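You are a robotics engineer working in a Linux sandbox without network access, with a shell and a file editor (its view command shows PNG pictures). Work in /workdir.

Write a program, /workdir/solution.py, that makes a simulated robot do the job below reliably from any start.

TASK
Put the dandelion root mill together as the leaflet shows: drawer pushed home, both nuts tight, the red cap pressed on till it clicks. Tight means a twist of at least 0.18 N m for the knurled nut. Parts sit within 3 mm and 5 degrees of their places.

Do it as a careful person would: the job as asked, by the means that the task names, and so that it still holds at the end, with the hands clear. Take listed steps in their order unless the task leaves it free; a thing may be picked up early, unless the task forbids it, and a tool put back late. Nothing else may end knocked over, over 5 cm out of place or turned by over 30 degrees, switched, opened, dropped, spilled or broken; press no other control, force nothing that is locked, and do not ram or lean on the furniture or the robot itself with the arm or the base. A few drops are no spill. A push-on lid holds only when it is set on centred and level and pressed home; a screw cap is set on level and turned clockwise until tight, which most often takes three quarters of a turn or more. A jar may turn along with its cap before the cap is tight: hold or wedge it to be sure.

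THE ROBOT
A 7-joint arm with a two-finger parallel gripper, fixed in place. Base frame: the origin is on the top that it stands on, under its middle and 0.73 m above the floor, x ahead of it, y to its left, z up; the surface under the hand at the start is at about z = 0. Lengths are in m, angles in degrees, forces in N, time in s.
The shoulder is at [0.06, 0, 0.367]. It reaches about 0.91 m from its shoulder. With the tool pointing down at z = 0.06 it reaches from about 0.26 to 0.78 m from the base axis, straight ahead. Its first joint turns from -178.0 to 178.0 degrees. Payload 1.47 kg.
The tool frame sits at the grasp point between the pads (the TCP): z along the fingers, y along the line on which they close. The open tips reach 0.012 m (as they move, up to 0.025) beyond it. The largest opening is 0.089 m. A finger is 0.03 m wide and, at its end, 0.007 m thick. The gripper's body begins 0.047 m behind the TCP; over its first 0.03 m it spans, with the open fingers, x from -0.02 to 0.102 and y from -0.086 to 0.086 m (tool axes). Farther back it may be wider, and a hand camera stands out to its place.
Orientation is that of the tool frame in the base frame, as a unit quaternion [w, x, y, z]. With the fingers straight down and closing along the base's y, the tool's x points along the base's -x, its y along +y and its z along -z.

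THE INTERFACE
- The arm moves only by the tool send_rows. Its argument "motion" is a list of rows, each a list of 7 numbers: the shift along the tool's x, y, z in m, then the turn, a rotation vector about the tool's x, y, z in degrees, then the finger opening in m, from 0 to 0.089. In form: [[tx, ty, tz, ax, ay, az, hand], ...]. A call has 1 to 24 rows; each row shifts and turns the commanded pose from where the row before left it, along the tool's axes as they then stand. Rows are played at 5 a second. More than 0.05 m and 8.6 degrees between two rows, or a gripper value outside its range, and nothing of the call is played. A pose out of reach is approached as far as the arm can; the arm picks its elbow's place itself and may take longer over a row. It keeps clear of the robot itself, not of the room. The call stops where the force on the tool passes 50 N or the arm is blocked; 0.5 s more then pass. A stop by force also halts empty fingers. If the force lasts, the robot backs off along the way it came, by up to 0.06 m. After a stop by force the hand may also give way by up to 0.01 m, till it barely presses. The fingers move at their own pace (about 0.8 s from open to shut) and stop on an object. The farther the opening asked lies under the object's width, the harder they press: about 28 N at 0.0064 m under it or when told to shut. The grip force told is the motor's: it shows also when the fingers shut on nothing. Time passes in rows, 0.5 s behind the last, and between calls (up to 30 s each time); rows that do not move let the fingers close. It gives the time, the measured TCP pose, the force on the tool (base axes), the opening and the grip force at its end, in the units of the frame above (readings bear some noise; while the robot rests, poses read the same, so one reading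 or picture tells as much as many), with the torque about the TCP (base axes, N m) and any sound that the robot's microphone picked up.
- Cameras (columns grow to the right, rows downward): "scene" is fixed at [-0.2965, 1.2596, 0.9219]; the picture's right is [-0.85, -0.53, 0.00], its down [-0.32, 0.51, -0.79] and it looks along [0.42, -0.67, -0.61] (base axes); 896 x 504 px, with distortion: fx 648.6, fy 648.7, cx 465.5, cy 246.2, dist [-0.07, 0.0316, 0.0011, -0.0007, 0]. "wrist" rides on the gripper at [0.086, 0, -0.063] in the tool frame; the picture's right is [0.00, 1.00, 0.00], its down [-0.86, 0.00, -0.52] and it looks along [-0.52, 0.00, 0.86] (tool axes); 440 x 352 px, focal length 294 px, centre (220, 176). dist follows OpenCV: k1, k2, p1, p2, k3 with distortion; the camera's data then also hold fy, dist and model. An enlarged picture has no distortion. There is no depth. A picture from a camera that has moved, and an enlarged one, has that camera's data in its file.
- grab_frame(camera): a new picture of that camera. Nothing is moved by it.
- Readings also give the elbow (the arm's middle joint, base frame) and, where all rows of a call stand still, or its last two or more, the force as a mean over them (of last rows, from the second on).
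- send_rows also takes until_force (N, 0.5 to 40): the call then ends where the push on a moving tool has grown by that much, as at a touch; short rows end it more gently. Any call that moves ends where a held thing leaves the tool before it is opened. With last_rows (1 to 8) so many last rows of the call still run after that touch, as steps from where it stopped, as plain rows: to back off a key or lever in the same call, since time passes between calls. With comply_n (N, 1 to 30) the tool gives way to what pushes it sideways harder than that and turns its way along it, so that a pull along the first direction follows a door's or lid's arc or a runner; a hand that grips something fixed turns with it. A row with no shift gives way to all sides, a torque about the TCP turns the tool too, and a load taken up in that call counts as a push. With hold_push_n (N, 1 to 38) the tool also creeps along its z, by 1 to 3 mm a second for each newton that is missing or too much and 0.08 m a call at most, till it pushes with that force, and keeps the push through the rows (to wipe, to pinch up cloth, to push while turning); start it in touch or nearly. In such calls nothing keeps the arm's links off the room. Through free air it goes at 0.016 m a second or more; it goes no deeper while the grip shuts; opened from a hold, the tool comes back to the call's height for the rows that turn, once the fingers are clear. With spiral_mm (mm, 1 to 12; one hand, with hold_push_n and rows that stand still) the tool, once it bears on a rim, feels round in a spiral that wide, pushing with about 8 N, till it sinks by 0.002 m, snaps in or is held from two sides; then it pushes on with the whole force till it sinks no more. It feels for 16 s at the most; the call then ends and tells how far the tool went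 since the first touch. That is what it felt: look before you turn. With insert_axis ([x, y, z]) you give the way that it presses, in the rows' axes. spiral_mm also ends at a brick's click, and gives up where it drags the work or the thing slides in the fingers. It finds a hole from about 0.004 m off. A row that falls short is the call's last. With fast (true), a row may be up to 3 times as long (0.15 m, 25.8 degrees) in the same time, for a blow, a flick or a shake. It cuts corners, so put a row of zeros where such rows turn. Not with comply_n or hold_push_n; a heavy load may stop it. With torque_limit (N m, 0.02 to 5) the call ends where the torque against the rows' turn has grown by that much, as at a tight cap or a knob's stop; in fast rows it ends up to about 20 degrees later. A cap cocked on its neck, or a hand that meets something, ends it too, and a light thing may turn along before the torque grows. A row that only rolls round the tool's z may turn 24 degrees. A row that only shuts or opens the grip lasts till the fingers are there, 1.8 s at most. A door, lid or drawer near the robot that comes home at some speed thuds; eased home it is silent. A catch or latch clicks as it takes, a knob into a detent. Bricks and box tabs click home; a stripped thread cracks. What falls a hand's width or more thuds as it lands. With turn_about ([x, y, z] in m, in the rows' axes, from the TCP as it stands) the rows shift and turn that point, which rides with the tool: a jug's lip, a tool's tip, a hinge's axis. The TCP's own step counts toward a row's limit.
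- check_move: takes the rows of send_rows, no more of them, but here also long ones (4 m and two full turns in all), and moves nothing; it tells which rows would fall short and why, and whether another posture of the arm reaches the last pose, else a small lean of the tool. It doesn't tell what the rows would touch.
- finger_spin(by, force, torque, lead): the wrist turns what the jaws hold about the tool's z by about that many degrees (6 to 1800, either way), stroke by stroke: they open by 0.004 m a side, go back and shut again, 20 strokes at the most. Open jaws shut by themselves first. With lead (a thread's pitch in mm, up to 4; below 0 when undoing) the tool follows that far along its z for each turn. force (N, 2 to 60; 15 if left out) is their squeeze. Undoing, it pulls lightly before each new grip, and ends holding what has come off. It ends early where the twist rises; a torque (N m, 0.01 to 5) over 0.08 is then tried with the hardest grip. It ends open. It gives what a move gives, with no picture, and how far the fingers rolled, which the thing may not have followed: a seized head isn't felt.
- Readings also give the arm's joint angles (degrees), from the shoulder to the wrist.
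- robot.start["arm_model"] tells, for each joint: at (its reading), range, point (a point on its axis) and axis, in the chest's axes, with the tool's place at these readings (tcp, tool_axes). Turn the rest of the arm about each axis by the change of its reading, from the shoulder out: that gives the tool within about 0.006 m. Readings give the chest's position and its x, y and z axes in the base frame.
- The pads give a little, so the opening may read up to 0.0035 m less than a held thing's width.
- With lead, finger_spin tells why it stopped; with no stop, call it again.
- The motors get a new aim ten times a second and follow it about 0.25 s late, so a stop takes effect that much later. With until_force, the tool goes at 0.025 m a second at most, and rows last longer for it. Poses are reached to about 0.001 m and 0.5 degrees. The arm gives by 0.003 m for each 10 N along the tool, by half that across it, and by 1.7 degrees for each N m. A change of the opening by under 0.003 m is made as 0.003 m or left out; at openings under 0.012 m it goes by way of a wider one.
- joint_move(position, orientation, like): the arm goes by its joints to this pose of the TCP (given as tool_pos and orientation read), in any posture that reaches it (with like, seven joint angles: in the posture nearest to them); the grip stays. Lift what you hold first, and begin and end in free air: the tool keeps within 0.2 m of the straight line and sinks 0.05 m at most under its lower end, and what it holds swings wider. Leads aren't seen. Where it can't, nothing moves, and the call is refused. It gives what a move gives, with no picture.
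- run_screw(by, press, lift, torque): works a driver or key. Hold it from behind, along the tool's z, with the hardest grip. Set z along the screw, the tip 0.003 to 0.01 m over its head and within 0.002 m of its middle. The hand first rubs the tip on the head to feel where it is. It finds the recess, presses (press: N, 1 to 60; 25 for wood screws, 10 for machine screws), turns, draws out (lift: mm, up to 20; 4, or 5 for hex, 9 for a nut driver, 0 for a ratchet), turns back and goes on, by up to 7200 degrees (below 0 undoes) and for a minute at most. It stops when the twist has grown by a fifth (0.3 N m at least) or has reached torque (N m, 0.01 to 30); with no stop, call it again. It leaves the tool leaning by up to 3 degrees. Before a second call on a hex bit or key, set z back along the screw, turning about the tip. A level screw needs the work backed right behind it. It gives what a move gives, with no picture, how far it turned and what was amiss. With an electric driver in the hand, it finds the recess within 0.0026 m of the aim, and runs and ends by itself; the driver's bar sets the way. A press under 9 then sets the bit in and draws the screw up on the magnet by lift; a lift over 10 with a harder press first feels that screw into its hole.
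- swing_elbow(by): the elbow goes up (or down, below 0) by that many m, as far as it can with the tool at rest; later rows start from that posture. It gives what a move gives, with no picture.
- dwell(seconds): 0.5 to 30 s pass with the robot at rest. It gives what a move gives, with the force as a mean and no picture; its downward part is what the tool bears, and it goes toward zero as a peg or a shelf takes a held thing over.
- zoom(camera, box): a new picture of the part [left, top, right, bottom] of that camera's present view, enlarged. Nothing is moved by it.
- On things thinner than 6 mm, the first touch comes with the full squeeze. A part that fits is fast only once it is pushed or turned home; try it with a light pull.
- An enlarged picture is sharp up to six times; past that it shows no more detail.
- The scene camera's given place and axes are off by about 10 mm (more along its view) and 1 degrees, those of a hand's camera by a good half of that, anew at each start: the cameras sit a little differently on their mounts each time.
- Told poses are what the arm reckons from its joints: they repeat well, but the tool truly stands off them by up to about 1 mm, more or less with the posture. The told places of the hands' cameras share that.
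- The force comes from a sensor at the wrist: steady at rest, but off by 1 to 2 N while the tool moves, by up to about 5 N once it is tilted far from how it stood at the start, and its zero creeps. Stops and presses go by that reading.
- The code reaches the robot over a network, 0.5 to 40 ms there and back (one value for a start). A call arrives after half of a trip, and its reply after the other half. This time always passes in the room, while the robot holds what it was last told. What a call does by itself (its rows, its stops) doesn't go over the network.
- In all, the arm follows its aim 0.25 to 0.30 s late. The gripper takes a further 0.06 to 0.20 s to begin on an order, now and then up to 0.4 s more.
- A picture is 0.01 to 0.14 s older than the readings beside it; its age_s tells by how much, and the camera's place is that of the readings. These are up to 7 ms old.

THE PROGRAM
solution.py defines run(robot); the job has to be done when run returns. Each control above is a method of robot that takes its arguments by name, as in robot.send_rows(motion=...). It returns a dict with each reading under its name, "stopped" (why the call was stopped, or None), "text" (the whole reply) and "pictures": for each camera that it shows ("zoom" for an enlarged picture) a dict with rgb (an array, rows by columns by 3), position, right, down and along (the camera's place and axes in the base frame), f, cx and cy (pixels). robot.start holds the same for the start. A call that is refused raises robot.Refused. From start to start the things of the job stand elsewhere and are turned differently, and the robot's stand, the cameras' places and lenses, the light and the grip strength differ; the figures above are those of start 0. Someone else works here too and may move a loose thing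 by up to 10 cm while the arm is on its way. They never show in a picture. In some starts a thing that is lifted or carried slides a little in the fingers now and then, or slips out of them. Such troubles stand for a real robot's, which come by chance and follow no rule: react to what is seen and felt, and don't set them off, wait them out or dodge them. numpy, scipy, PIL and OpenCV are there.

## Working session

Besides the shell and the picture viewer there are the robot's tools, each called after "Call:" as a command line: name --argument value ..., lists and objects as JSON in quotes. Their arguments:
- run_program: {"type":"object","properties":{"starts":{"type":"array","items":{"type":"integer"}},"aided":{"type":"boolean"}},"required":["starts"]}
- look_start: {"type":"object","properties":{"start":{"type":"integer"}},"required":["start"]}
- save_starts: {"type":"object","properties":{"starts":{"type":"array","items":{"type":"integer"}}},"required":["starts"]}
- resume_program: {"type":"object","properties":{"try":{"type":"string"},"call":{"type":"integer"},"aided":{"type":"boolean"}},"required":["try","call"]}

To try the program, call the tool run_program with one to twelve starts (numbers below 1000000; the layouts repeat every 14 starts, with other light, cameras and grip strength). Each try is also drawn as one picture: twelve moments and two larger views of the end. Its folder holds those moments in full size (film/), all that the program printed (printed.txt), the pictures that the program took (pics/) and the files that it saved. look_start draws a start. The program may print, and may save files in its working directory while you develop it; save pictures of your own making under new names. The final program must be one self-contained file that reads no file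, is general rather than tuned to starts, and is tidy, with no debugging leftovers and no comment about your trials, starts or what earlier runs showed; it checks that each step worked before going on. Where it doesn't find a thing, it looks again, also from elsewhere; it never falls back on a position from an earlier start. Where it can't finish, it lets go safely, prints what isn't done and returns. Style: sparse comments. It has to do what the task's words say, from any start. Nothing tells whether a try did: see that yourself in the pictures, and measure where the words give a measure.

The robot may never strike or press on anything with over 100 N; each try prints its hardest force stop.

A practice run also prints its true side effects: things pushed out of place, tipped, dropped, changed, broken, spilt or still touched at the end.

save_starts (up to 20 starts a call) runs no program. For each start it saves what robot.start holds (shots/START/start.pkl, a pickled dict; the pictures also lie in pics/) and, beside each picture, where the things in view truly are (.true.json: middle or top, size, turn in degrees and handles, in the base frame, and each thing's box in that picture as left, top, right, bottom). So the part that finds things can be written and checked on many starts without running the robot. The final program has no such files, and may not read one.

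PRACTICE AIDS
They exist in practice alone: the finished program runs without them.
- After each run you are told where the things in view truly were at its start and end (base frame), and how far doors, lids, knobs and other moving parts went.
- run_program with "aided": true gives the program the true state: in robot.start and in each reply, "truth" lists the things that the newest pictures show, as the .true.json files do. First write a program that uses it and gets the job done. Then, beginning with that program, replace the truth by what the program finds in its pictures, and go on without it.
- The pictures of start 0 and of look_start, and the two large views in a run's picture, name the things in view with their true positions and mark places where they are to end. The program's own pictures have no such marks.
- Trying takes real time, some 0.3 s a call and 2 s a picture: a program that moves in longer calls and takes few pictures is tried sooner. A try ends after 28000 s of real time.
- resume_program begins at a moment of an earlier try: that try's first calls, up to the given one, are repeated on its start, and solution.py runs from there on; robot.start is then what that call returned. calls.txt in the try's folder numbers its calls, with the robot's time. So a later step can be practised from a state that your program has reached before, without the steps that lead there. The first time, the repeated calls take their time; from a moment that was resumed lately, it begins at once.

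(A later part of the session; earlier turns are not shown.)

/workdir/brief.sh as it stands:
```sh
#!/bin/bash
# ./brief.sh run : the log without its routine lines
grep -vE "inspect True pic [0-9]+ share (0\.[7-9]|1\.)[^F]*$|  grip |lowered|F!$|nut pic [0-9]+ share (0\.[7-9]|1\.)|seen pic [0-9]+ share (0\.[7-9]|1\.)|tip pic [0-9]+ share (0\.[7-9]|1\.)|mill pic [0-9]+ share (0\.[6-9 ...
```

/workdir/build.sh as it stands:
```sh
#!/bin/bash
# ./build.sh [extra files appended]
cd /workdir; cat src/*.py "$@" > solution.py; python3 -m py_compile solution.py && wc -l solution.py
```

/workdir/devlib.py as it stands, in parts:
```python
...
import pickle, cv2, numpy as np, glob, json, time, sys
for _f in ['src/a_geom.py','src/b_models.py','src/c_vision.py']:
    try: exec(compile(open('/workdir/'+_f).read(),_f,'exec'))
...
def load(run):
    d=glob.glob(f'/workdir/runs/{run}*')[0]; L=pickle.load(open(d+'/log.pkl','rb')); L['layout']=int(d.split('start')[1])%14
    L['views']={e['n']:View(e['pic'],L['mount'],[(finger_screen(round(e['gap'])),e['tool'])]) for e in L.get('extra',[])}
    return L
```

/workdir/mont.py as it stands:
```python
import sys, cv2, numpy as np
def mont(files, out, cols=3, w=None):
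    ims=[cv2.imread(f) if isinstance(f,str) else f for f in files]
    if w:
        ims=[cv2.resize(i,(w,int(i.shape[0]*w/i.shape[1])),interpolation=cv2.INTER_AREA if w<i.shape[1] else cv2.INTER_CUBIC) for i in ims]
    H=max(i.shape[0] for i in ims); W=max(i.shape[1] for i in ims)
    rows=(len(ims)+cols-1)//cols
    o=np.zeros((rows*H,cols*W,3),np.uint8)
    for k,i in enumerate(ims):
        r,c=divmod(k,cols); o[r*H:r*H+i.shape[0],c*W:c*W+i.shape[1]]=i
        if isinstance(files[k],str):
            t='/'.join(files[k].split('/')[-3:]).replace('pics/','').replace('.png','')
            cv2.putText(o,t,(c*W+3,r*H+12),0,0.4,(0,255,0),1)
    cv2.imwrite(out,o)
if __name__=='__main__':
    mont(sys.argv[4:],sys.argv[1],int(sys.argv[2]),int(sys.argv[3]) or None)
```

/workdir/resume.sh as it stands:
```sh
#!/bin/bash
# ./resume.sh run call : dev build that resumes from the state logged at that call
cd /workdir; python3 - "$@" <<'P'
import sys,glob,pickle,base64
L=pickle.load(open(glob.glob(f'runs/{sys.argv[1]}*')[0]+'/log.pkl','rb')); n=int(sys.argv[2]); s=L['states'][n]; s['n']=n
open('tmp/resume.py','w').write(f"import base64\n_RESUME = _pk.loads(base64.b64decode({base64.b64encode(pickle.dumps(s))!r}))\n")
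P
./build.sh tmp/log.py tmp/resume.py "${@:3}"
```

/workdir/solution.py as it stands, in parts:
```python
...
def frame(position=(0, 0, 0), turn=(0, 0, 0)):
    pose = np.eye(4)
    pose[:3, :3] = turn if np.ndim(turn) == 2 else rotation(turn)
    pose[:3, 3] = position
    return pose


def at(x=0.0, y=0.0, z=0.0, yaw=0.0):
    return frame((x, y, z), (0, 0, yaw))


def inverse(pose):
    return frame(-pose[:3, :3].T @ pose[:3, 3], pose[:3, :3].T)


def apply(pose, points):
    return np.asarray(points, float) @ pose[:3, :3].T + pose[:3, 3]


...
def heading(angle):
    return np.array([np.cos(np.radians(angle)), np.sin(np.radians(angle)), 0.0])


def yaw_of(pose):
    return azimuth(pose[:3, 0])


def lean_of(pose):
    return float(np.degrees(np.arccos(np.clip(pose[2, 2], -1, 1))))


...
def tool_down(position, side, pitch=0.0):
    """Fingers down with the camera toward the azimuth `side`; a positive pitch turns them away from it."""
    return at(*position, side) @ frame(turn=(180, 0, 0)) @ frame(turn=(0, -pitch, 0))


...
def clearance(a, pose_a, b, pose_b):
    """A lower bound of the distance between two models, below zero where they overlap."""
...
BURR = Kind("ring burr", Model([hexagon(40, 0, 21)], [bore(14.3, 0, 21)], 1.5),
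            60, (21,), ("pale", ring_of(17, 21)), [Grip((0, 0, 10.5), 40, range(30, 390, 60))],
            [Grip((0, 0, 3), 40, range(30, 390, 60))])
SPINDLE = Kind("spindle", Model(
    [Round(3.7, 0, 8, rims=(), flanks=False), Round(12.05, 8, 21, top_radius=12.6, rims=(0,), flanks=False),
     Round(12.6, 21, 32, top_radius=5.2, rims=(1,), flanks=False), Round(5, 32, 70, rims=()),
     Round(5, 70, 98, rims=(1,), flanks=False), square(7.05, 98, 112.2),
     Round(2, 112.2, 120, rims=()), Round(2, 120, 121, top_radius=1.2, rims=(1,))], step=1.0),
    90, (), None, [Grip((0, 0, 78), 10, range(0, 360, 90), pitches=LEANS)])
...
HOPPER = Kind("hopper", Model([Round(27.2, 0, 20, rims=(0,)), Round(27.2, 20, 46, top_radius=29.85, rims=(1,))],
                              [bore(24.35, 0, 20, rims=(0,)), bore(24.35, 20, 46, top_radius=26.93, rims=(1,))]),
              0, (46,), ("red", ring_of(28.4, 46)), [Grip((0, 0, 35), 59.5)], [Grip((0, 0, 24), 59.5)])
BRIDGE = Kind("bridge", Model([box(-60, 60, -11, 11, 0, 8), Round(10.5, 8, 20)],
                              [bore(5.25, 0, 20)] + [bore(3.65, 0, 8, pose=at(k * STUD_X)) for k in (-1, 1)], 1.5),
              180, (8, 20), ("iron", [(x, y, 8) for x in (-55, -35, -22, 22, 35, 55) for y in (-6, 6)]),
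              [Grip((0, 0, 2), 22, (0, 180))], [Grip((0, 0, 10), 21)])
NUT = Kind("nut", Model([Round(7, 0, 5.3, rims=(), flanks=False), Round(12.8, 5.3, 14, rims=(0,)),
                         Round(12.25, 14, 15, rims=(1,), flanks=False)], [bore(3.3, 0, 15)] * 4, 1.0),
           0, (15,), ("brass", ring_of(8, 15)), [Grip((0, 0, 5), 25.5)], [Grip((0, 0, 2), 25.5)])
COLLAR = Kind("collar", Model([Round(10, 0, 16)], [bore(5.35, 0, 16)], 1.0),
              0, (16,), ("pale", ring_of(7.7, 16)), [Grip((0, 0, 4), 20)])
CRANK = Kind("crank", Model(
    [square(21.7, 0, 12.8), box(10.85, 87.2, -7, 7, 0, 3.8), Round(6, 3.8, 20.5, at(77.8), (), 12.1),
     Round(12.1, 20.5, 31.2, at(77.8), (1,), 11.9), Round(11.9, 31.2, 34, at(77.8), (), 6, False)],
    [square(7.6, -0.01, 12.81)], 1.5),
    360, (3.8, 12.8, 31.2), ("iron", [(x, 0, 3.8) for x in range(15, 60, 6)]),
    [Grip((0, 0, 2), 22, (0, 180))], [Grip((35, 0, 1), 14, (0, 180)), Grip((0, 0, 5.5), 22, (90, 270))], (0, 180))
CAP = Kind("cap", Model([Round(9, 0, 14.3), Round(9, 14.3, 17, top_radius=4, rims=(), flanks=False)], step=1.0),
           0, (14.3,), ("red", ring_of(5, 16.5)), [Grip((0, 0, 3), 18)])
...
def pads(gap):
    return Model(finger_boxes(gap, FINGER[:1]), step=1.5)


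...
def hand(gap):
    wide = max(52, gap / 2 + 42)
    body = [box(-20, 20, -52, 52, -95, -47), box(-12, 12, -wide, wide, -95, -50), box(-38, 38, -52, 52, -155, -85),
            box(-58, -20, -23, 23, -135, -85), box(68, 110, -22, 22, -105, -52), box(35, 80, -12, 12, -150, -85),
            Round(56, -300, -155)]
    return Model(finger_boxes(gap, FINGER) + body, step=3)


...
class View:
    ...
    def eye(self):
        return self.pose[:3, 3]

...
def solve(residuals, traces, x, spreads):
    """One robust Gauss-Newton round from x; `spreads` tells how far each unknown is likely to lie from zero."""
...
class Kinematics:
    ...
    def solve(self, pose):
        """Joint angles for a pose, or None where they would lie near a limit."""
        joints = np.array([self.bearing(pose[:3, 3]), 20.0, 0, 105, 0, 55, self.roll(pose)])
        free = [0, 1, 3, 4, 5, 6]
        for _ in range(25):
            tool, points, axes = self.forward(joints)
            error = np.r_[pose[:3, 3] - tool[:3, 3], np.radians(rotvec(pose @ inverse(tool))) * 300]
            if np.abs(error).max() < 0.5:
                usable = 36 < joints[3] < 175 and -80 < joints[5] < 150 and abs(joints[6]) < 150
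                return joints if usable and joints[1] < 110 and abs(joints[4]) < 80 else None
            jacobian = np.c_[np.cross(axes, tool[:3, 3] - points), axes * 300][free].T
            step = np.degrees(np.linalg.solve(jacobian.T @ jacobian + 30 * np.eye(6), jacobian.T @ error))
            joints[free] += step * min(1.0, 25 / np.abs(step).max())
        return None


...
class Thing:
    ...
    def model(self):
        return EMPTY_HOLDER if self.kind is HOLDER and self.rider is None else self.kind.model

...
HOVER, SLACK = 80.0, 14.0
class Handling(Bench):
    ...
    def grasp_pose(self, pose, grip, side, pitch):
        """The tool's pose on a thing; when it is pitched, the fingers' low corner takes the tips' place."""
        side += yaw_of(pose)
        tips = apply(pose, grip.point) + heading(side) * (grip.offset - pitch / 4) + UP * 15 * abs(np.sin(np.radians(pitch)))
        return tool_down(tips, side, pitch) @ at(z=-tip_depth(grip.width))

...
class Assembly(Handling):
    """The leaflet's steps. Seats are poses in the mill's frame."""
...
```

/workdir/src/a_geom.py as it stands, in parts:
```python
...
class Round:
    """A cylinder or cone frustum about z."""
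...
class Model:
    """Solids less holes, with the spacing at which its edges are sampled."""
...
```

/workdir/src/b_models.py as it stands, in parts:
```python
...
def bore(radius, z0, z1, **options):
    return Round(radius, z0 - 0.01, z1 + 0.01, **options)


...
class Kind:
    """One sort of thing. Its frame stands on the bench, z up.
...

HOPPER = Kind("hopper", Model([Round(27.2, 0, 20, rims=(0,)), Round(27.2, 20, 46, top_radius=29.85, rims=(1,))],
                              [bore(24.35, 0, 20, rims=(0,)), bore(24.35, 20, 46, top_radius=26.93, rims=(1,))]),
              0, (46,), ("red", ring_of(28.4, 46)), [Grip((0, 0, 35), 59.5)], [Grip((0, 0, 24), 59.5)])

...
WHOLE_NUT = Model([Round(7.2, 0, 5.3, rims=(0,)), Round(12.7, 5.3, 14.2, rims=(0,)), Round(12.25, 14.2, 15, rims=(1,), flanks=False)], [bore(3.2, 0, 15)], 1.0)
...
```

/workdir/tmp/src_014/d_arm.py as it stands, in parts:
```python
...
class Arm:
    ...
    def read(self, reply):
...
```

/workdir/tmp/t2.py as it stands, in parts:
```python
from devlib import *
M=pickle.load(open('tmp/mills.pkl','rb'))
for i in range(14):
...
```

```bash
cd /workdir && python3 - <<'P'
import re
p='src/b_models.py'; s=open(p).read()
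old=s[s.index('HOPPER = Kind('):s.index('              0, (46,), ("red"')]
new='''HOPPER = Kind("hopper", Model([Round(27.2, 0, 12, rims=(0,)), Round(27.2, 12, 28, None, (), 29.85), Round(29.85, 28, 46, rims=(1,))],
                              [bore(24.35, 0, 12, rims=(0,)), bore(24.35, 12, 28, rims=(), top_radius=26.93), bore(26.93, 28, 46, rims=(1,))]),
'''
s=s.replace(old,new); open(p,'w').write(s)
P
./build.sh tmp/log.py; cat devlib.py py show.py tmp/l2.py; cat tmp/topple.py
```

```text
1890 solution.py
import cv2; cv2.setNumThreads(1)
import pickle, cv2, numpy as np, glob, json, time, sys
for _f in ['src/a_geom.py','src/b_models.py','src/c_vision.py']:
    try: exec(compile(open('/workdir/'+_f).read(),_f,'exec'))
    except FileNotFoundError: pass
from mont import mont
np.set_printoptions(precision=2,suppress=True,linewidth=200)
def draw(view, items, k=2):
    im=np.clip(view.image-20,0,255).astype(np.uint8)[:,:,::-1]
    im=cv2.resize(im,None,fx=k,fy=k,interpolation=cv2.INTER_CUBIC)
    for model,pose in items:
        t=Trace(view,model,pose,[o for o in items if o[0] is not model])
        if len(t.points)<2: continue
        t.match(pose,0.6)
        for p,ok in zip(view.project(apply(pose,t.points)),t.agrees(pose)):
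            cv2.circle(im,tuple(np.round(((p+.5)*k-.5)*8).astype(int)),8,(0,255,0) if ok else (255,0,255),-1,cv2.LINE_AA,3)
    return im
def fitdims(make, dims, pose, views, free, mount=None, reach=(3,3,2,1.2,.8,.6,.6), freedom=FLAT):
    """fit model dimensions: match at fixed correspondences via nearest model point shift"""
    dims=dict(dims)
    from scipy.spatial import cKDTree
    for r in reach:
        m=make(dims)
        tr=[t for t in (Trace(v,m,pose) for v in views) if len(t.points)>5]
        for t in tr: t.match(pose,r)
        shifts=[]
        for key in free:
            d2=dict(dims); d2[key]+=0.01; m2=make(d2); row=[]
            for t in tr:
                e=apply(inverse(pose),t.view.eye)
                P=np.vstack([s.edges(e,m.step)[0] for s in m2.solids]+[s.edges(None,m.step)[0] for s in m2.holes])
                dd,i=cKDTree(P).query(t.points); row.append((P[i]-t.points)/0.01*(dd<0.05)[:,None])
            shifts.append(row)
        base=[t.points.copy() for t in tr]
        def res(d):
            out=[]
            for j,t in enumerate(tr):
                t.points=base[j]+sum(d[12+k]*shifts[k][j] for k in range(len(free)))
                out.append(t.errors(pose@frame(d[:3],d[3:6]),t.view.pose@frame(d[6:9],d[9:12])))
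            return np.concatenate(out)
        x=solve(res,tr,np.zeros(12+len(free)),list(freedom)+([5,5,5,1,1,1] if mount is not None else [1e-4]*6)+[2]*len(free))
        pose=pose@frame(x[:3],x[3:6])
        if mount is not None: mount[:]=mount@frame(x[6:9],x[9:12])
        for k,key in enumerate(free): dims[key]+=x[12+k]
    print({k:round(float(v),2) for k,v in dims.items()}, pose[:3,3], rotvec(pose))
    return dims,pose

def start(i): return pickle.load(open(f'shots/{i}/start.pkl','rb'))

NAMES={'grounds drawer':DRAWER,'ring burr':BURR,'burr spindle':SPINDLE,'mill hopper':HOPPER,'bearing bridge':BRIDGE,'spacer collar':COLLAR,'mill crank':CRANK,'knurled nut':NUT,'spindle cap':CAP}
def truth(i):
    out=[]
    for t in json.load(open(f'/workdir/shots/{i}/pics/000_scene.true.json'))['things']:
        k=NAMES.get(t['name'])
        if k is None: continue
        p=at(t['centre'][0]*1000,t['centre'][1]*1000,0,t['yaw'])
        if k is DRAWER: p=p@at(0,-32)
        if k is CRANK: p=p@at(-39.5,0)
        if k is SPINDLE: k=HOLDER
        out.append((k,p))
    return out
def surveys():
    for d in sorted(glob.glob('/workdir/runs/00[89]_start*'))+['/workdir/runs/007_start0']:
        i=int(d.split('start')[1]); L=pickle.load(open(d+'/log.pkl','rb')); n=L.get('n',4)
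        vs=[View(l['pic'],L['mount'],[(finger_screen(round(l['gap'])),l['pose'])]) for l in L['log']]
        yield i,L,vs[:n],vs[n:n+5]
KINDS=[DRAWER,HOLDER,HOPPER,BRIDGE,CRANK,BURR,NUT,COLLAR,CAP]
def load(run):
    d=glob.glob(f'/workdir/runs/{run}*')[0]; L=pickle.load(open(d+'/log.pkl','rb')); L['layout']=int(d.split('start')[1])%14
    L['views']={e['n']:View(e['pic'],L['mount'],[(finger_screen(round(e['gap'])),e['tool'])]) for e in L.get('extra',[])}
    return L
#!/bin/bash
cd /workdir; PYTHONPATH=$PYTHONPATH:/workdir OMP_NUM_THREADS=1 OPENBLAS_NUM_THREADS=1 exec python3 "$@"
from devlib import *
# show.py run k pic[:b] ...   (b: draw the pose before the fit)
L=pickle.load(open(glob.glob(f'runs/{sys.argv[1]}*')[0]+'/log.pkl','rb')); k=float(sys.argv[2]); ims=[]
for a in sys.argv[3:]:
    n=int(a.split(':')[0]); r=[p for p in L['pics'] if p['n']==n][-1]
    m=eval(r['model'][0]); m=getattr(m,'model',m)
    v=View(r['pic'],r['mount'],[(finger_screen(round(r['gap'])),r['tool'])])
    im=draw(v,[] if a.endswith(':n') else [(m,r['before' if a.endswith(':b') else 'after'])],k*440/v.size[0])
    cv2.putText(im,f"{n} {r['who']}",(4,14),0,0.5,(0,255,255),1); ims.append(cv2.resize(im,(int(440*k),int(352*k))))
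c=max(1,min(len(ims),int(1400/(440*k))))
while len(ims)%c: ims.append(ims[0]*0)
cv2.imwrite('tmp/m.png',np.vstack([np.hstack(ims[i:i+c]) for i in range(0,len(ims),c)]))
from devlib import *
t=time.time()
NM={'mill hopper':HOPPER,'bearing bridge':BRIDGE,'knurled nut':NUT,'spacer collar':COLLAR,'spindle cap':CAP,'mill crank':CRANK,'burr spindle':SPINDLE,'ring burr':BURR}
ims=[]
for run in sys.argv[1:]:
    D=pickle.load(open(glob.glob(f'runs/{run}*')[0]+'/lying.pkl','rb'))
    for s in D['shots']:
        v=View(s['pic'],D['mount'],[(finger_screen(round(s['gap'])),s['tool'])]); c=np.array(s['truth']['centre'])*1000; K=NM[s['name']]
        plan=Plan(v,v.eye,420) if s['far'] else Plan(v,c,K.model.radius+40); out=[]; t=time.time()
        for k in ([K] if K is not SPINDLE else [])+K.falls:
            f=sightings_of(k,[plan],D['colour'],[])
            f=[x for x in f if K is not NUT or np.linalg.norm(apply(x[1],k.model.middle)-c)<40]
            out.append((f[0][0],k,f[0][1]) if f else (0,k,None))
        m,k,p=max(out,key=lambda o:o[0])
        print(s['name'][-7:],s['truth']['tilt'],'far' if s['far'] else '   ',' '.join(f"{lean_of(o[1].rest):.0f}:{o[0]:.2f}" for o in out),None if p is None else (apply(p,k.model.middle)-c).round(0),f'{time.time()-t:.0f}s')
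        if not s['far']: ims.append(cv2.resize(draw(v,[] if p is None else [(k.model,p)],1),(230,184),interpolation=cv2.INTER_AREA))
while len(ims)%6: ims.append(ims[0]*0)
cv2.imwrite('tmp/m.png',np.vstack([np.hstack(ims[i:i+6]) for i in range(0,len(ims),6)]))

def _topple(A):
    arm = A.arm; shots = []
    spots = iter([(-150, -270), (-40, -290), (70, -280), (-210, -170), (170, -230), (-90, -190), (40, -170), (-250, -60)])
    for thing in (A.hopper, A.burr, A.bridge, A.nuts[0], A.collar, A.cap, A.spindle):
        try:
            grips = [Grip((0, 0, 10), 21, (90, 270))] if thing is A.bridge else thing.kind.grips
            if not A.take(thing, lambda: A.best_grasp(thing, grips, (0,))):
                A.shift(thing); A.take(thing, lambda: A.best_grasp(thing, grips, (0,)))
            A.lift()
            best = None
            for pose in A.free_spots(thing):
                place = apply(pose, thing.model.middle) * (1, 1, 0)
                for side in range(0, 360, 30):
                    tool = tool_down(place + UP * (50 if thing in (A.hopper, A.spindle) else 42), side, -78)
                    tool = shifted(tool, (place - apply(tool @ A.hold, thing.model.middle)) * (1, 1, 0))
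                    if all(arm.chain.solve(raised(tool, k)) is not None for k in (0, 120)) and A.room(tool, 60, hold=(thing, A.hold)) > 30:
                        best = tool; break
                if best is not None: break
            A.travel(raised(best, 100)); arm.move(best, step=8, until_force=5)
            A.held = None; arm.fingers(A.width + 15); arm.move(raised(arm.aim @ at(z=-30), 120), step=15); arm.rest()
            thing.pose = at(*place); _log('toppled', thing.kind.name, place, arm.joints)
        except Exception: _log(_tb.format_exc())
    names = {'mill hopper': A.hopper, 'ring burr': A.burr, 'bearing bridge': A.bridge, 'knurled nut': A.nuts[0], 'spacer collar': A.collar, 'spindle cap': A.cap, 'burr spindle': A.spindle}
    A.straighten(); _STATES[_S['n']] = _pk.loads(_pk.dumps(_state(A))); _log('== toppled')
    def things(): t = _S['truth']; return t['things'] if isinstance(t, dict) else t
    for name, thing in names.items():
        near = thing.pose[:3, 3]; arm.fingers(0)
        A.look_at(near, (330, 380), (-25, -15, 0, 15)); v = A.mosaic(); A.picture()
        c = [t for t in things() if t['name'] == name]
        if not c: _log('not in view', name); continue
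        t = min(c, key=lambda t: np.linalg.norm(np.array(t['centre']) * 1000 - near)); c = np.array(t['centre']) * 1000
        _log(name, {k: t[k] for k in ('centre', 'yaw', 'tilt', 'foot_top_z')}, 'off', c - near)
        shots.append(dict(name=name, truth=t, far=True, pic=dict(v.picture), tool=arm.pose, gap=arm.gap))
        arm.fingers(60); b = arm.chain.bearing(c); ball = Model([Round(thing.model.radius + 8, 0, 20)])
        for turn, pitch in ((0, 0), (90, -30), (-100, 15)):
            if A.look_at(c, (190, 230), (pitch, 0), [b + turn + k for k in (0, 20, -20)]):
                v = A.picture(ball, at(*c[:2]), 8); shots.append(dict(name=name, truth=t, far=False, pic=dict(v.picture), tool=arm.pose, gap=arm.gap))
    _pk.dump(dict(shots=shots, mount=A.mount, colour=A.colour), open('lying.pkl', 'wb'))
_i2 = Assembly.__init__
def _i3(self, robot):
    _i2(self, robot); self.todo = self.todo[:2] + [('topple', lambda: _topple(self))]
Assembly.__init__ = _i3
```

```bash
cd /workdir && cat > tmp/f1.py <<'P'
import pickle, sys, numpy as np
exec(open('solution.py').read().split('# ======== dev logging')[0])
np.set_printoptions(precision=1,suppress=True)
class R:
    start=pickle.load(open('shots/0/start.pkl','rb')); Refused=Exception
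A=Assembly(R())
for part in (HOPPER,BURR,BRIDGE,NUT,COLLAR,CAP,CRANK,SPINDLE):
    for f in part.falls:
        print(part.name, round(lean_of(f.rest),1), 'bbox',f.model.cloud.min(0),f.model.cloud.max(0),'outline',[(z,len(p)) for z,p,_ in f.outline])
        for g in (*f.rightings,*f.grips):
            for pitch in g.pitches:
                side=list(g.sides)[0]
                tool=A.grasp_pose(np.eye(4),g,side,pitch)
                c_open=clearance(hand(round(g.width+SLACK)),tool,f.model,np.eye(4)); c_shut=clearance(pads(g.width),tool,f.model,np.eye(4))
                low=apply(tool,hand(round(g.width)).cloud)[:,2].min()
                hold=inverse(tool)
                s=f'    pitch {pitch} open {c_open:.1f} shut {c_shut:.1f} lowest {low:.1f}'
                if f.rightings:
                    turned=tool_down((0,0,0),0)@frame(turn=g.turn)
                    body,tips=apply(turned@hold,f.model.cloud),apply(turned,hand(round(g.width+9)).cloud)
                    P=turned@hold@f.rest
                    s+=f' | after turn: lean {lean_of(P):.0f} body low {body[:,2].min():.1f} hand low {tips[:,2].min():.1f} drop {max(0,body[:,2].min()-tips[:,2].min()+1.5):.1f} rel {clearance(hand(round(g.width+9)),turned,f.model,turned@hold):.1f}'
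                print(s)
P
./py tmp/f1.py
```

```text
hopper 83.4 bbox [ -3.1 -29.8   0. ] [49.1 29.8 61.8] outline [(np.float64(5.0), 28), (np.float64(10.0), 16), (np.float64(25.0), 4), (np.float64(30.0), 36), (np.float64(45.0), 2), (np.float64(50.0), 12), (np.float64(55.0), 25), (np.float64(60.0), 25)]
    pitch 0 open 7.2 shut -0.1 lowest 18.1 | after turn: lean 18 body low -41.7 hand low -21.6 drop 0.0 rel 4.2
hopper 90.0 bbox [ -0.  -29.8   0. ] [46.  29.8 59.6] outline [(np.float64(0.0), 12), (np.float64(5.0), 52), (np.float64(10.0), 16), (np.float64(30.0), 40), (np.float64(50.0), 22), (np.float64(55.0), 49), (np.float64(60.0), 11)]
    pitch 0 open 7.2 shut -0.1 lowest 18.1 | after turn: lean 25 body low -43.4 hand low -21.6 drop 0.0 rel 4.2
hopper 180.0 bbox [-29.7 -29.8   0. ] [29.9 29.8 46. ] outline [(np.float64(0.0), 93), (np.float64(45.0), 161)]
    pitch 0 open 6.2 shut -1.4 lowest 24.0 | after turn: lean 115 body low -46.3 hand low -22.0 drop 0.0 rel 3.4
ring burr 90.0 bbox [ -0.  -23.1   0. ] [21.  23.1 40. ] outline [(np.float64(0.0), 30), (np.float64(5.0), 20), (np.float64(10.0), 8), (np.float64(20.0), 26), (np.float64(30.0), 12), (np.float64(35.0), 18), (np.float64(40.0), 56)]
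    pitch 0 open 6.9 shut -0.1 lowest 10.0 | after turn: lean 25 body low -28.5 hand low -22.8 drop 0.0 rel 4.4
bridge 90.0 bbox [ -0. -60.   0.] [20. 60. 22.] outline [(np.float64(0.0), 186), (np.float64(5.0), 18), (np.float64(10.0), 26), (np.float64(15.0), 26), (np.float64(20.0), 190)]
    pitch 0 open 2.0 shut -0.0 lowest 3.0 | after turn: lean 32 body low -36.0 hand low -25.8 drop 0.0 rel 2.0
bridge 180.0 bbox [-60. -11.   0.] [60. 11. 20.] outline [(np.float64(-0.0), 21), (np.float64(10.0), 216), (np.float64(20.0), 237)]
    pitch 0 open 7.0 shut -0.0 lowest 13.0 | after turn: lean 132 body low -33.2 hand low -33.2 drop 1.5 rel 4.5
    pitch 0 open 7.0 shut -0.0 lowest 13.0 | after turn: lean 132 body low -33.2 hand low -33.2 drop 1.5 rel 4.5
nut 39.0 bbox [ -6.5 -12.7   0. ] [18.9 12.7 23.8] outline [(np.float64(10.0), 42), (np.float64(15.0), 57), (np.float64(20.0), 26), (np.float64(25.0), 14)]
    pitch 0 open 7.3 shut 0.1 lowest 4.0 | after turn: lean 3 body low -26.0 hand low -28.6 drop 4.1 rel 4.3
nut 90.0 bbox [ -0.  -12.7   0. ] [15.  12.7 25.3] outline [(np.float64(0.0), 30), (np.float64(5.0), 20), (np.float64(10.0), 8), (np.float64(15.0), 34), (np.float64(20.0), 15), (np.float64(25.0), 33)]
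    pitch 0 open 7.3 shut 0.1 lowest 5.0 | after turn: lean 25 body low -26.6 hand low -23.9 drop 0.0 rel 4.3
nut 180.0 bbox [-12.7 -12.8   0. ] [12.7 12.8  9.7] outline [(np.float64(-0.0), 80), (np.float64(10.0), 80), (np.float64(15.0), 80)]
    pitch 15 open 7.2 shut -0.0 lowest 1.2 | after turn: lean 100 body low -23.6 hand low -23.9 drop 1.8 rel 4.2
collar 90.0 bbox [ -0. -10.   0.] [16.  10.  19.9] outline [(np.float64(0.0), 28), (np.float64(5.0), 20), (np.float64(10.0), 30), (np.float64(15.0), 22), (np.float64(20.0), 28)]
    pitch 0 open 7.0 shut 0.0 lowest 3.0 | after turn: lean 25 body low -27.2 hand low -24.0 drop 0.0 rel 4.5
cap 90.0 bbox [-0. -9.  0.] [17.   9.  17.8] outline [(np.float64(0.0), 28), (np.float64(5.0), 18), (np.float64(10.0), 41), (np.float64(15.0), 19), (np.float64(20.0), 12)]
    pitch 0 open 7.0 shut -0.0 lowest 2.5 | after turn: lean 25 body low -27.0 hand low -24.1 drop 0.0 rel 4.5
cap 180.0 bbox [-8.9 -9.   0. ] [ 8.9  9.  17. ] outline [(np.float64(5.0), 56), (np.float64(15.0), 95)]
    pitch 0 open 7.0 shut -0.0 lowest 4.0 | after turn: lean 115 body low -25.5 hand low -24.1 drop 0.0 rel 4.5
crank 90.0 bbox [ -0.  -10.9   0. ] [31.2 89.5 24.1] outline [(np.float64(0.0), 54), (np.float64(5.0), 106), (np.float64(10.0), 42), (np.float64(15.0), 8), (np.float64(20.0), 108), (np.float64(25.0), 52)]
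    pitch 0 open 7.1 shut 0.1 lowest 3.0 | after turn: lean 25 body low -35.8 hand low -23.9 drop 0.0 rel 4.6
crank 90.0 bbox [ -0.  -89.5   0. ] [31.2 10.9 24.1] outline [(np.float64(0.0), 54), (np.float64(5.0), 106), (np.float64(10.0), 42), (np.float64(15.0), 8), (np.float64(20.0), 108), (np.float64(25.0), 52)]
    pitch 0 open 7.1 shut 0.1 lowest 3.0 | after turn: lean 25 body low -35.8 hand low -23.9 drop 0.0 rel 4.6
crank 166.6 bbox [-94.3 -12.    0. ] [10.6 12.  35.3] outline [(np.float64(0.0), 22), (np.float64(5.0), 46), (np.float64(15.0), 78), (np.float64(20.0), 79), (np.float64(25.0), 56), (np.float64(30.0), 61), (np.float64(35.0), 25)]
    pitch 0 open 7.1 shut 0.1 lowest 4.0 | after turn: lean 138 body low -28.7 hand low -33.3 drop 6.1 rel 4.6
    pitch 0 open 7.1 shut 0.1 lowest 4.0 | after turn: lean 138 body low -28.7 hand low -33.3 drop 6.1 rel 4.6
spindle 95.5 bbox [ -0.3 -12.5   0. ] [120.6  12.5  25.6] outline [(np.float64(0.0), 2), (np.float64(5.0), 70), (np.float64(10.0), 72), (np.float64(15.0), 39), (np.float64(20.0), 3), (np.float64(25.0), 12)]
    pitch -45 open 7.0 shut 0.0 lowest 1.2
    pitch -55 open 7.0 shut 0.0 lowest 1.2
    pitch -35 open 7.0 shut 0.0 lowest 1.2
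```

```bash
cd /workdir && cat > tmp/x.py <<'P'
from devlib import *
print(np.unique(WHOLE_NUT.cloud[:,2].round(1)))
for f in NUT.falls: print(f.rest, np.unique(f.model.cloud[:,2].round(1))[[0,-1]], f.height)
P
./py tmp/x.py
```

```text
[ 0.   2.6  5.3  6.8  9.8 12.7 15. ]
[[ 0.78  0.    0.63  0.  ]
 [ 0.    1.    0.    0.  ]
 [-0.63  0.    0.78  4.46]
 [ 0.    0.    0.    1.  ]] [ 0.  23.8] 23.786401667777998
[[ 0.    0.    1.    0.  ]
 [ 0.    1.    0.    0.  ]
 [-1.    0.    0.   12.63]
 [ 0.    0.    0.    1.  ]] [ 0.  25.3] 25.334840407077067
[[-1.  0.  0.  0.]
 [ 0.  1.  0.  0.]
 [-0.  0. -1. 15.]
 [ 0.  0.  0.  1.]] [0.  9.7] 9.700000000000003
```

```bash
cd /workdir && ./brief.sh 015_start20 | tail -25; python3 - <<'P'
import pickle
L=pickle.load(open('/workdir/runs/015_start20/log.pkl','rb')); print(list(L['states']))
s=L['states'][261]; print({k:v for k,v in s.items() if k in('left','held','width')}); print([ (None if t['place'] is None else t['place'][:3,3].round(), t.get('near')) for t in s['things']])
P
```

```text
261 find
269 found ('nut', '[274.4 62.8 1.1] yaw 94.4 lean 0.0')
269 shift nut
277 grip [-5.4 0 29.5] gap 25.6 q [-7.5 -11.2]
278 put_aside
282 hold True pic 282 share 0.62 [-4.3 -1.2 30.6] turn [0.2 1. 0.6] gap 25.6 q [-10.7 81.4]
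295 grip [0.1 0 29.8] gap 25.6 q [5.5 5.8]
299 hold True pic 299 share 0.74 [-1.4 0.2 32.5] turn [0.1 -1.8 0] gap 25.6 q [16.8 2.]
307 nut pic 307 share 0.36 None
307 TROUBLE the nut isn't on its stud
307 recover
308 == the left nut (t=544 real=720)
308 find
340 elbow send_rows [-82.2 -33.9 48.9 140.7 54.6 57.7 -78.8]
346 elbow send_rows [-107.6 -0.7 53.7 123.2 25.3 40.4 -55.9]
390 elbow send_rows [-95.1 -61. 64.2 134. 77.2 84.9 -86.7]
415 found ('nut', None)
415 TROUBLE the nut wasn't found
415 recover
416 == the left nut (t=623 real=843)
416 find
497 elbow send_rows [-104.9 -33.7 76.8 119.6 56.7 85.3 -121.8]
522 found ('nut', None)
522 TROUBLE the nut wasn't found
523 end t 701.3 real 966
[0, 21, 104, 145, 156, 178, 201, 226, 250, 261, 308, 416]
{'left': 9, 'held': None, 'width': 25.5}
[(array([ 373., -372.,   -1.]), None), (array([ 323., -372.,    9.]), None), (array([ 378., -533.,   -1.]), None), (array([ 373., -372.,   82.]), array([ 372.90376447, -372.18823858,    0.        ])), (array([ 372., -372.,  128.]), array([ 372.338198  , -371.78066631,    0.        ])), (array([ 150., -695.,    0.]), None), (array([ 372., -372.,   74.]), array([ 372.41262008, -371.98012732,    0.        ])), (None, array([ 416.94820139, -602.92784796,    0.        ])), (array([ 258., -610.,    0.]), None), (array([ 506., -274.,    0.]), None), (array([ 343., -222.,   -0.]), None), (array([ 372., -372.,   66.]), array([ 372.47662864, -371.99358099,    0.        ]))]
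```

```bash
cd /workdir && ./resume.sh 015_start20 261
```

```text
1892 solution.py
```

Call:
resume_program --try "015_start20" --call 261 --aided true

```text
start 20: the program ran to its end; ended at 600 s after 102 calls; force stops 0; side effects: none; picture: runs/020_start20/film.png
truly, at the start (base frame, m): grounds drawer middle [0.246, -0.108, 0.024], turned 11.0 degrees; ring burr middle [0.177, -0.567, 0.011], turned -63.0 degrees; burr spindle middle [0.377, -0.531, 0.073], turned -108.0 degrees; mill hopper middle [0.192, -0.406, 0.023], turned -84.0 degrees; bearing bridge middle [0.369, -0.634, 0.01], turned 162.0 degrees; spacer collar middle [0.506, -0.272, 0.008], turned 11.0 degrees; mill crank middle [0.111, -0.696, 0.017], turned -175.0 degrees; knurled nut middle [0.46, -0.613, 0.008], turned 178.0 degrees; knurled nut middle [0.257, -0.607, 0.008], turned 51.0 degrees; spindle cap middle [0.343, -0.22, 0.009], turned 84.0 degrees; flower sign middle [0.415, 0.075, 0.038], turned -90.0 degrees; lettuce sign middle [0.359, 0.075, 0.038], turned -90.0 degrees; leaf sign middle [0.415, 0.135, 0.038], turned -90.0 degrees; root sign middle [0.359, 0.135, 0.038], turned -90.0 degrees; sign holder middle [0.387, 0.105, 0.01], turned -90.0 degrees; lettuce heart middle [0.242, 0.07, 0.014], turned -6.0 degrees
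truly, at the end (base frame, m): grounds drawer middle [0.353, -0.37, 0.034], turned -90.0 degrees; ring burr middle [0.372, -0.37, 0.085], turned -30.0 degrees; burr spindle middle [0.372, -0.37, 0.127], turned -180.0 degrees; mill hopper middle [0.372, -0.37, 0.105], turned -122.0 degrees; bearing bridge middle [0.373, -0.37, 0.138], turned 90.0 degrees; spacer collar middle [0.506, -0.272, 0.008], turned 11.0 degrees; mill crank middle [0.111, -0.696, 0.017], turned -175.0 degrees; knurled nut middle [0.242, -0.521, 0.008], turned 34.0 degrees; knurled nut middle [0.257, -0.607, 0.008], turned 51.0 degrees; spindle cap middle [0.343, -0.22, 0.009], turned 84.0 degrees; spindle holder middle [0.377, -0.531, 0.01], turned -108.0 degrees; mill leaflet middle [0.592, -0.638, 0.133], turned -92.0 degrees
the left nut: unsupported format string passed to NoneType.__format__
the left nut: there is no room to stand the nut up
the left nut: there is no room to stand the nut up
the left nut: there is no room to stand the nut up
the left nut: there is no room to stand the nut up
the left nut: there is no room to stand the nut up
Not done: the left nut; the left nut run down; the right nut; both nuts tight; the collar; the crank; the cap; the cap pressed on; the crank in line with the bridge
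```

```bash
cd /workdir && cut -c1-260 runs/020_start20/log.txt | head -70
```

```text
262 recover
263 == the left nut (t=432 real=1)
263 find
271 found ('nut', 180, '[274.5 62.9 0.3] yaw 84.4 lean 0.0')
276 inspect True pic 276 share 0.82 [0.5 0 -0.7] [0 0 0] FALL 180
280 grip [1.1 0 30.6] gap 25.2 q [-13.9 109.]
281 stand_up
281 TROUBLE there is no room to stand the nut up
281 recover
282 put_aside
285 hold True pic 285 share 0.91 [1.3 -1.3 30.4] turn [0.1 0.4 -0.3] gap 25.2 q [-8.8 59.2]
287 send_r10 until=3 m=[151.8 -136.8 29.2] F=[0 -0.4 0.8] Tz=0.0 g=25.2 F!
290 == the left nut (t=476 real=39)
294 inspect True pic 294 share 0.86 [-1.1 2.1 -2.5] [0 0 0] FALL 180
298 send_r1 m=[156. -127.8 29.4] F=[-0.4 1.3 4.9] Tz=-0.06 g=25.2 
298 grip [0.4 0 32.2] gap 25.2 q [-2.9 -2.2]
299 stand_up
299 TROUBLE there is no room to stand the nut up
299 recover
300 put_aside
303 hold True pic 303 share 0.93 [1.2 -1.4 30] turn [0.4 1. -0.1] gap 25.2 q [-10.6 58.4]
305 send_r11 until=3 m=[150.9 -136.9 29.5] F=[0.3 -0.7 0.6] Tz=0.0 g=25.2 F!
308 == the left nut (t=509 real=65)
312 inspect True pic 312 share 0.87 [-2.3 0.1 -2.5] [0 0 0] FALL 180
315 send_r12 until=5 m=[153.8 -128. 28.5] F=[-1.4 -1. 3.5] Tz=-0.01 g=39.7 
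316 send_r1 m=[154.4 -127.9 29.1] F=[-0.3 -0.1 4.2] Tz=-0.03 g=25.2 
316 grip [0.9 0 31.9] gap 25.2 q [-4.1 -2.6]
317 stand_up
317 TROUBLE there is no room to stand the nut up
317 recover
318 put_aside
321 hold True pic 321 share 0.93 [2.9 0.1 29.6] turn [0.1 2.1 0.1] gap 25.2 q [-4.8 -2.8]
323 send_r10 until=3 m=[155.5 -127.9 29.4] F=[0 -0.9 1.1] Tz=-0.04 g=25.2 F!
326 == the left nut (t=540 real=90)
330 inspect True pic 330 share 0.87 [-2.3 0.1 -2.4] [0 0 0] FALL 180
334 send_r1 m=[155.2 -128.4 29.3] F=[1.2 -0.8 3.9] Tz=-0.04 g=25.2 
334 grip [0.2 0 32.1] gap 25.2 q [-5.8 -3.7]
335 stand_up
335 TROUBLE there is no room to stand the nut up
335 recover
336 put_aside
339 hold True pic 339 share 0.93 [1.6 0.1 29.4] turn [0.1 2.1 0.1] gap 25.2 q [-4.8 -2.8]
341 send_r10 until=3 m=[156.8 -127.6 29.4] F=[0.3 -0.8 0.8] Tz=-0.02 g=25.2 F!
344 == the left nut (t=569 real=113)
348 inspect True pic 348 share 0.86 [-2.1 0 -2.4] [0 0 0] FALL 180
351 send_r12 until=5 m=[155.5 -128. 28.3] F=[-0.7 -1.5 3.2] Tz=-0.03 g=39.3 
352 send_r1 m=[155.9 -128.5 29.1] F=[0.2 -1.8 4.5] Tz=-0.02 g=25.2 
352 grip [0.4 0 31.8] gap 25.2 q [-5.9 -3.5]
353 stand_up
353 TROUBLE there is no room to stand the nut up
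353 recover
354 put_aside
357 hold True pic 357 share 0.92 [2.2 0.1 29.7] turn [0 2.1 0.1] gap 25.2 q [-5. -2.7]
359 send_r10 until=3 m=[156.9 -127.1 29.7] F=[0.4 -0.9 0.8] Tz=-0.05 g=25.2 F!
363 end t 600.5 real 136
```

```bash
cd /workdir && cat > tmp/f2.py <<'P'
import pickle, sys, numpy as np
exec(open('solution.py').read().split('# ======== dev logging')[0])
np.set_printoptions(precision=0,suppress=True)
class R:
    start=pickle.load(open('shots/0/start.pkl','rb')); Refused=Exception
A=Assembly(R()); ch=A.arm.chain
print(R.start['arm_model']['range'], ch.hub)
for turn in ((0,65,0),(0,55,0),(48,0,0),(0,-65,0)):
  print(turn)
  for r in range(300,851,50):
    out=[]
    for side in (0,30,60,90,120,150,180):
        tool=at(*(ch.hub+heading(0)*r)[:2],25,side)@tool_down((0,0,0),0)@frame(turn=turn)
        q=ch.solve(tool); q2=ch.solve(tool@at(z=-80))
        out.append(('-' if q is None else 'x')+('-' if q2 is None else 'x'))
        if side==0: q0=q
    print('  ',r,*out,q0)
P
./py tmp/f2.py; grep -n "joints allow" -r runs/020_start20/calls.txt | head -2; head -c 1500 runs/020_start20/calls.txt
```

```text
[[-175.0, 175.0], [-116.0, 118.0], [-175.0, 175.0], [-3.0, 181.0], [-175.0, 175.0], [-95.0, 178.0], [-175.0, 175.0]] [60.  0.  0.]
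(0, 65, 0)
   300 -- -- -- -- -- -- -- None
   350 -- -- -- -- -- -- -- None
   400 -- -- -- -- -- -- -- None
   450 -- -- -- -- -- -- -- None
   500 -- -- -- -- -- -- -- None
   550 x- -- -- xx -- -- -- [  0.  71.   0. 122.   0. -78.   0.]
   600 x- -- -- xx -- -- -- [  0.  72.   0. 113.   0. -70.   0.]
   650 xx -- -- -- -- -- -- [  0.  74.   0. 103.   0. -62.   0.]
   700 xx -- -x -- -- -- -- [  0.  77.   0.  91.   0. -53.  -0.]
   750 xx -- xx -- -- -- -- [  0.  83.   0.  76.   0. -44.  -0.]
   800 xx -- -- -- -- -- -- [  0.  92.   0.  54.   0. -32.  -0.]
   850 -x -- -- -- -- -- -- None
(0, 55, 0)
   300 -- -- -- -- -- -- -- None
   350 -- -- -- -- -- -- -- None
   400 -- -- -- -- -- -- -- None
   450 -- -- -- -- -- -- -- None
   500 x- -- -- -x -x -- -- [  0.  63.   0. 135.   0. -73.   0.]
   550 xx -- -- xx x- -- -- [  0.  63.   0. 127.   0. -64.   0.]
   600 xx -- -x xx -- -- -- [  0.  64.   0. 118.   0. -57.   0.]
   650 xx -- -x x- -- -- -- [  0.  66.   0. 107.   0. -49.  -0.]
   700 xx -- xx -- -- -- -- [  0.  70.   0.  95.   0. -41.  -0.]
   750 xx -- xx -- -- -- -- [  0.  76.   0.  81.   0. -32.  -0.]
   800 xx -- -- -- -- -- -- [  0.  84.   0.  61.   0. -21.  -0.]
   850 -x -- -- -- -- -- -- None
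(48, 0, 0)
   300 xx xx xx xx xx xx xx [-25.  34.   0. 140.  61.  51. -83.]
   350 xx xx xx xx xx xx xx [-22.  37.   0. 132.  60.  53. -78.]
   400 xx xx xx xx xx xx xx [-20.  41.   0. 123.  59.  55. -72.]
   450 xx xx xx x- xx xx xx [-18.  46.   0. 113.  57.  57. -66.]
   500 xx xx x- x- x- xx xx [-17.  51.   0. 103.  55.  60. -60.]
   550 xx x- -- -- -- x- xx [-16.  57.   0.  90.  53.  63. -54.]
   600 xx -- -- -- -- -- xx [-15.  65.   0.  75.  51.  67. -47.]
   650 xx -- -- -- -- -- xx [-14.  76.   0.  53.  49.  73. -39.]
   700 -- -- -- -- -- -- -- None
   750 -- -- -- -- -- -- -- None
   800 -- -- -- -- -- -- -- None
   850 -- -- -- -- -- -- -- None
(0, -65, 0)
   300 xx xx xx xx -x -- -- [-0. 58.  0. 97.  0. 90.  0.]
   350 xx xx xx xx -x -- -- [-0. 65.  0. 81. -0. 98.  0.]
   400 x- x- xx xx -x -- -- [  0.  75.   0.  60.  -0. 109.   0.]
   450 -- x- xx xx -x -- -- None
   500 -- -- x- xx -- -- -- None
   550 -- -- -- xx -- -- -- None
   600 -- -- -- xx -- -- -- None
   650 -- -- -- -- -- -- -- None
   700 -- -- -- -- -x -- -- None
   750 -- -- -- -- xx -- -- None
   800 -- -- -- -- -- -- -- None
   850 -- -- -- -- -- -- -- None
1 0.1 s grab_frame
2 19.5 s send_rows
3 20.5 s dwell
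4 20.5 s grab_frame
5 26.0 s send_rows
6 27.0 s dwell
7 27.0 s grab_frame
8 31.0 s send_rows
9 32.0 s dwell
10 32.0 s grab_frame
11 35.9 s send_rows
12 36.9 s dwell
13 36.9 s grab_frame
14 41.0 s send_rows
15 41.9 s swing_elbow
16 42.9 s dwell
17 42.9 s grab_frame
18 46.0 s send_rows
19 46.8 s swing_elbow
20 47.8 s dwell
21 47.9 s grab_frame
22 51.8 s send_rows
23 54.6 s send_rows
24 55.6 s dwell
25 55.6 s zoom
26 55.6 s zoom
27 55.6 s zoom
28 55.7 s zoom
29 58.2 s send_rows
30 59.2 s dwell
31 59.2 s zoom
32 59.3 s zoom
33 59.3 s zoom
34 59.3 s zoom
35 61.9 s send_rows
36 62.8 s swing_elbow
37 63.8 s dwell
38 63.8 s zoom
39 63.8 s zoom
40 63.8 s zoom
41 63.8 s zoom
42 66.3 s send_rows
43 67.3 s dwell
44 67.3 s zoom
45 67.3 s zoom
46 67.3 s zoom
47 67.3 s zoom
48 70.8 s send_rows
49 71.8 s dwell
50 71.8 s zoom
51 71.8 s zoom
52 71.8 s zoom
53 71.8 s zoom
54 104.3 s send_rows
55 105.3 s dwell
56 105.3 s zoom
57 105.3 s zoom
58 105.3 s zoom
59 105.3 s zoom
60 107.8 s send_rows
61 108.8 s dwell
62 108.8 s zoom
63 108.8 s zoom
64 108.8 s zoom
65 108.8 s zoom
66 111.2 s send_rows
67 112.2 s dwell
68 112.2 s zoom
69 112.2 s zoom
70 112.2 s zoom
71 112.2 s zoom
72 115.9 s send_rows
73 116.9 s dwell
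74 116.9 s zoom
75 116.9 s zoom
76 116.9 s zoom
77 116.9 s zoom
78 119.2 s send_rows
79 120.2 s dwell
80 120.2 s zoom
81 120.2 s zoom
82 120.2 s zoom
83 120.2 s zoom
84 123.0 s joint_move
85 125.6 s send_rows
86 126.6 s dwell
87 126.6 s 
```

```bash
cd /workdir && cat > tmp/f2.py <<'P'
import pickle, sys, numpy as np
exec(open('solution.py').read().split('# ======== dev logging')[0].replace("return joints if usable and joints[1] < 110 and abs(joints[4]) < 80 else None","return joints"))
np.set_printoptions(precision=0,suppress=True)
class R:
    start=pickle.load(open('shots/0/start.pkl','rb')); Refused=Exception
A=Assembly(R()); ch=A.arm.chain
for turn in ((0,65,0),):
  for r in range(300,751,75):
    out=[]
    for side in (30,60,90,120):
        tool=at(*(ch.hub+heading(0)*r)[:2],25,side)@tool_down((0,0,0),0)@frame(turn=turn)
        q=ch.solve(tool)
        out.append(q if q is None else q[[0,1,3,4,5,6]])
    print('  ',r,*out)
M=pickle.load(open('tmp/mills.pkl','rb'))
for k,m in (M.items() if isinstance(M,dict) else enumerate(M)):
    m=m if isinstance(m,np.ndarray) else m[0]
    print(k, m[:2,3], round(yaw_of(m)), 'hub in mill frame', apply(inverse(m),ch.hub)[:2])
P
./py tmp/f2.py
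```

```text
   300 [ -40.   44.  157.  118.   74. -201.] [ -39.   43.  144.   84.   64. -188.] [ -33.   46.  130.   55.   68. -176.] [ -24.   51.  114.   33.   77. -171.]
   375 [ -27.   42.  150.  127.   72. -190.] [ -31.   44.  135.   89.   65. -179.] [ -28.   50.  117.   58.   71. -168.] [ -21.   58.   98.   35.   84. -165.]
   450 [ -19.   43.  139.  132.   67. -182.] [ -25.   48.  124.   91.   65. -171.] [ -24.   56.  103.   59.   75. -160.] [ -19.   68.   77.   36.   93. -158.]
   525 [ -14.   47.  126.  133.   60. -175.] [ -21.   53.  111.   91.   64. -162.] [ -22.   64.   85.   59.   79. -152.] [ -18.   88.   39.   39.  107. -146.]
   600 [ -11.   52.  112.  132.   53. -167.] [ -18.   60.   95.   90.   62. -152.] [ -20.   77.   61.   59.   84. -140.] None
   675 [  -8.   60.   94.  129.   46. -158.] [ -16.   70.   75.   86.   62. -141.] None None
   750 [  -6.   71.   73.  122.   39. -146.] [ -14.   89.   40.   79.   63. -123.] None None
0 [383. 422.] -89 hub in mill frame [ 416. -330.]
1 [504.  -4.] -45 hub in mill frame [-317. -311.]
2 [371. 392.] -1 hub in mill frame [-303. -398.]
3 [423. 387.] -1 hub in mill frame [-357. -392.]
4 [436. 371.] -1 hub in mill frame [-373. -374.]
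5 [579. -68.] -44 hub in mill frame [-418. -315.]
6 [ 378. -358.] -90 hub in mill frame [-358. -317.]
7 [305. 383.] 0 hub in mill frame [-244. -383.]
8 [423. 378.] 0 hub in mill frame [-366. -375.]
9 [403. 333.] 0 hub in mill frame [-341. -335.]
10 [437. 392.] -1 hub in mill frame [-369. -399.]
11 [347. 360.] 0 hub in mill frame [-287. -361.]
12 [351. 380.] 0 hub in mill frame [-292. -378.]
13 [422. 360.] 0 hub in mill frame [-363. -358.]
```

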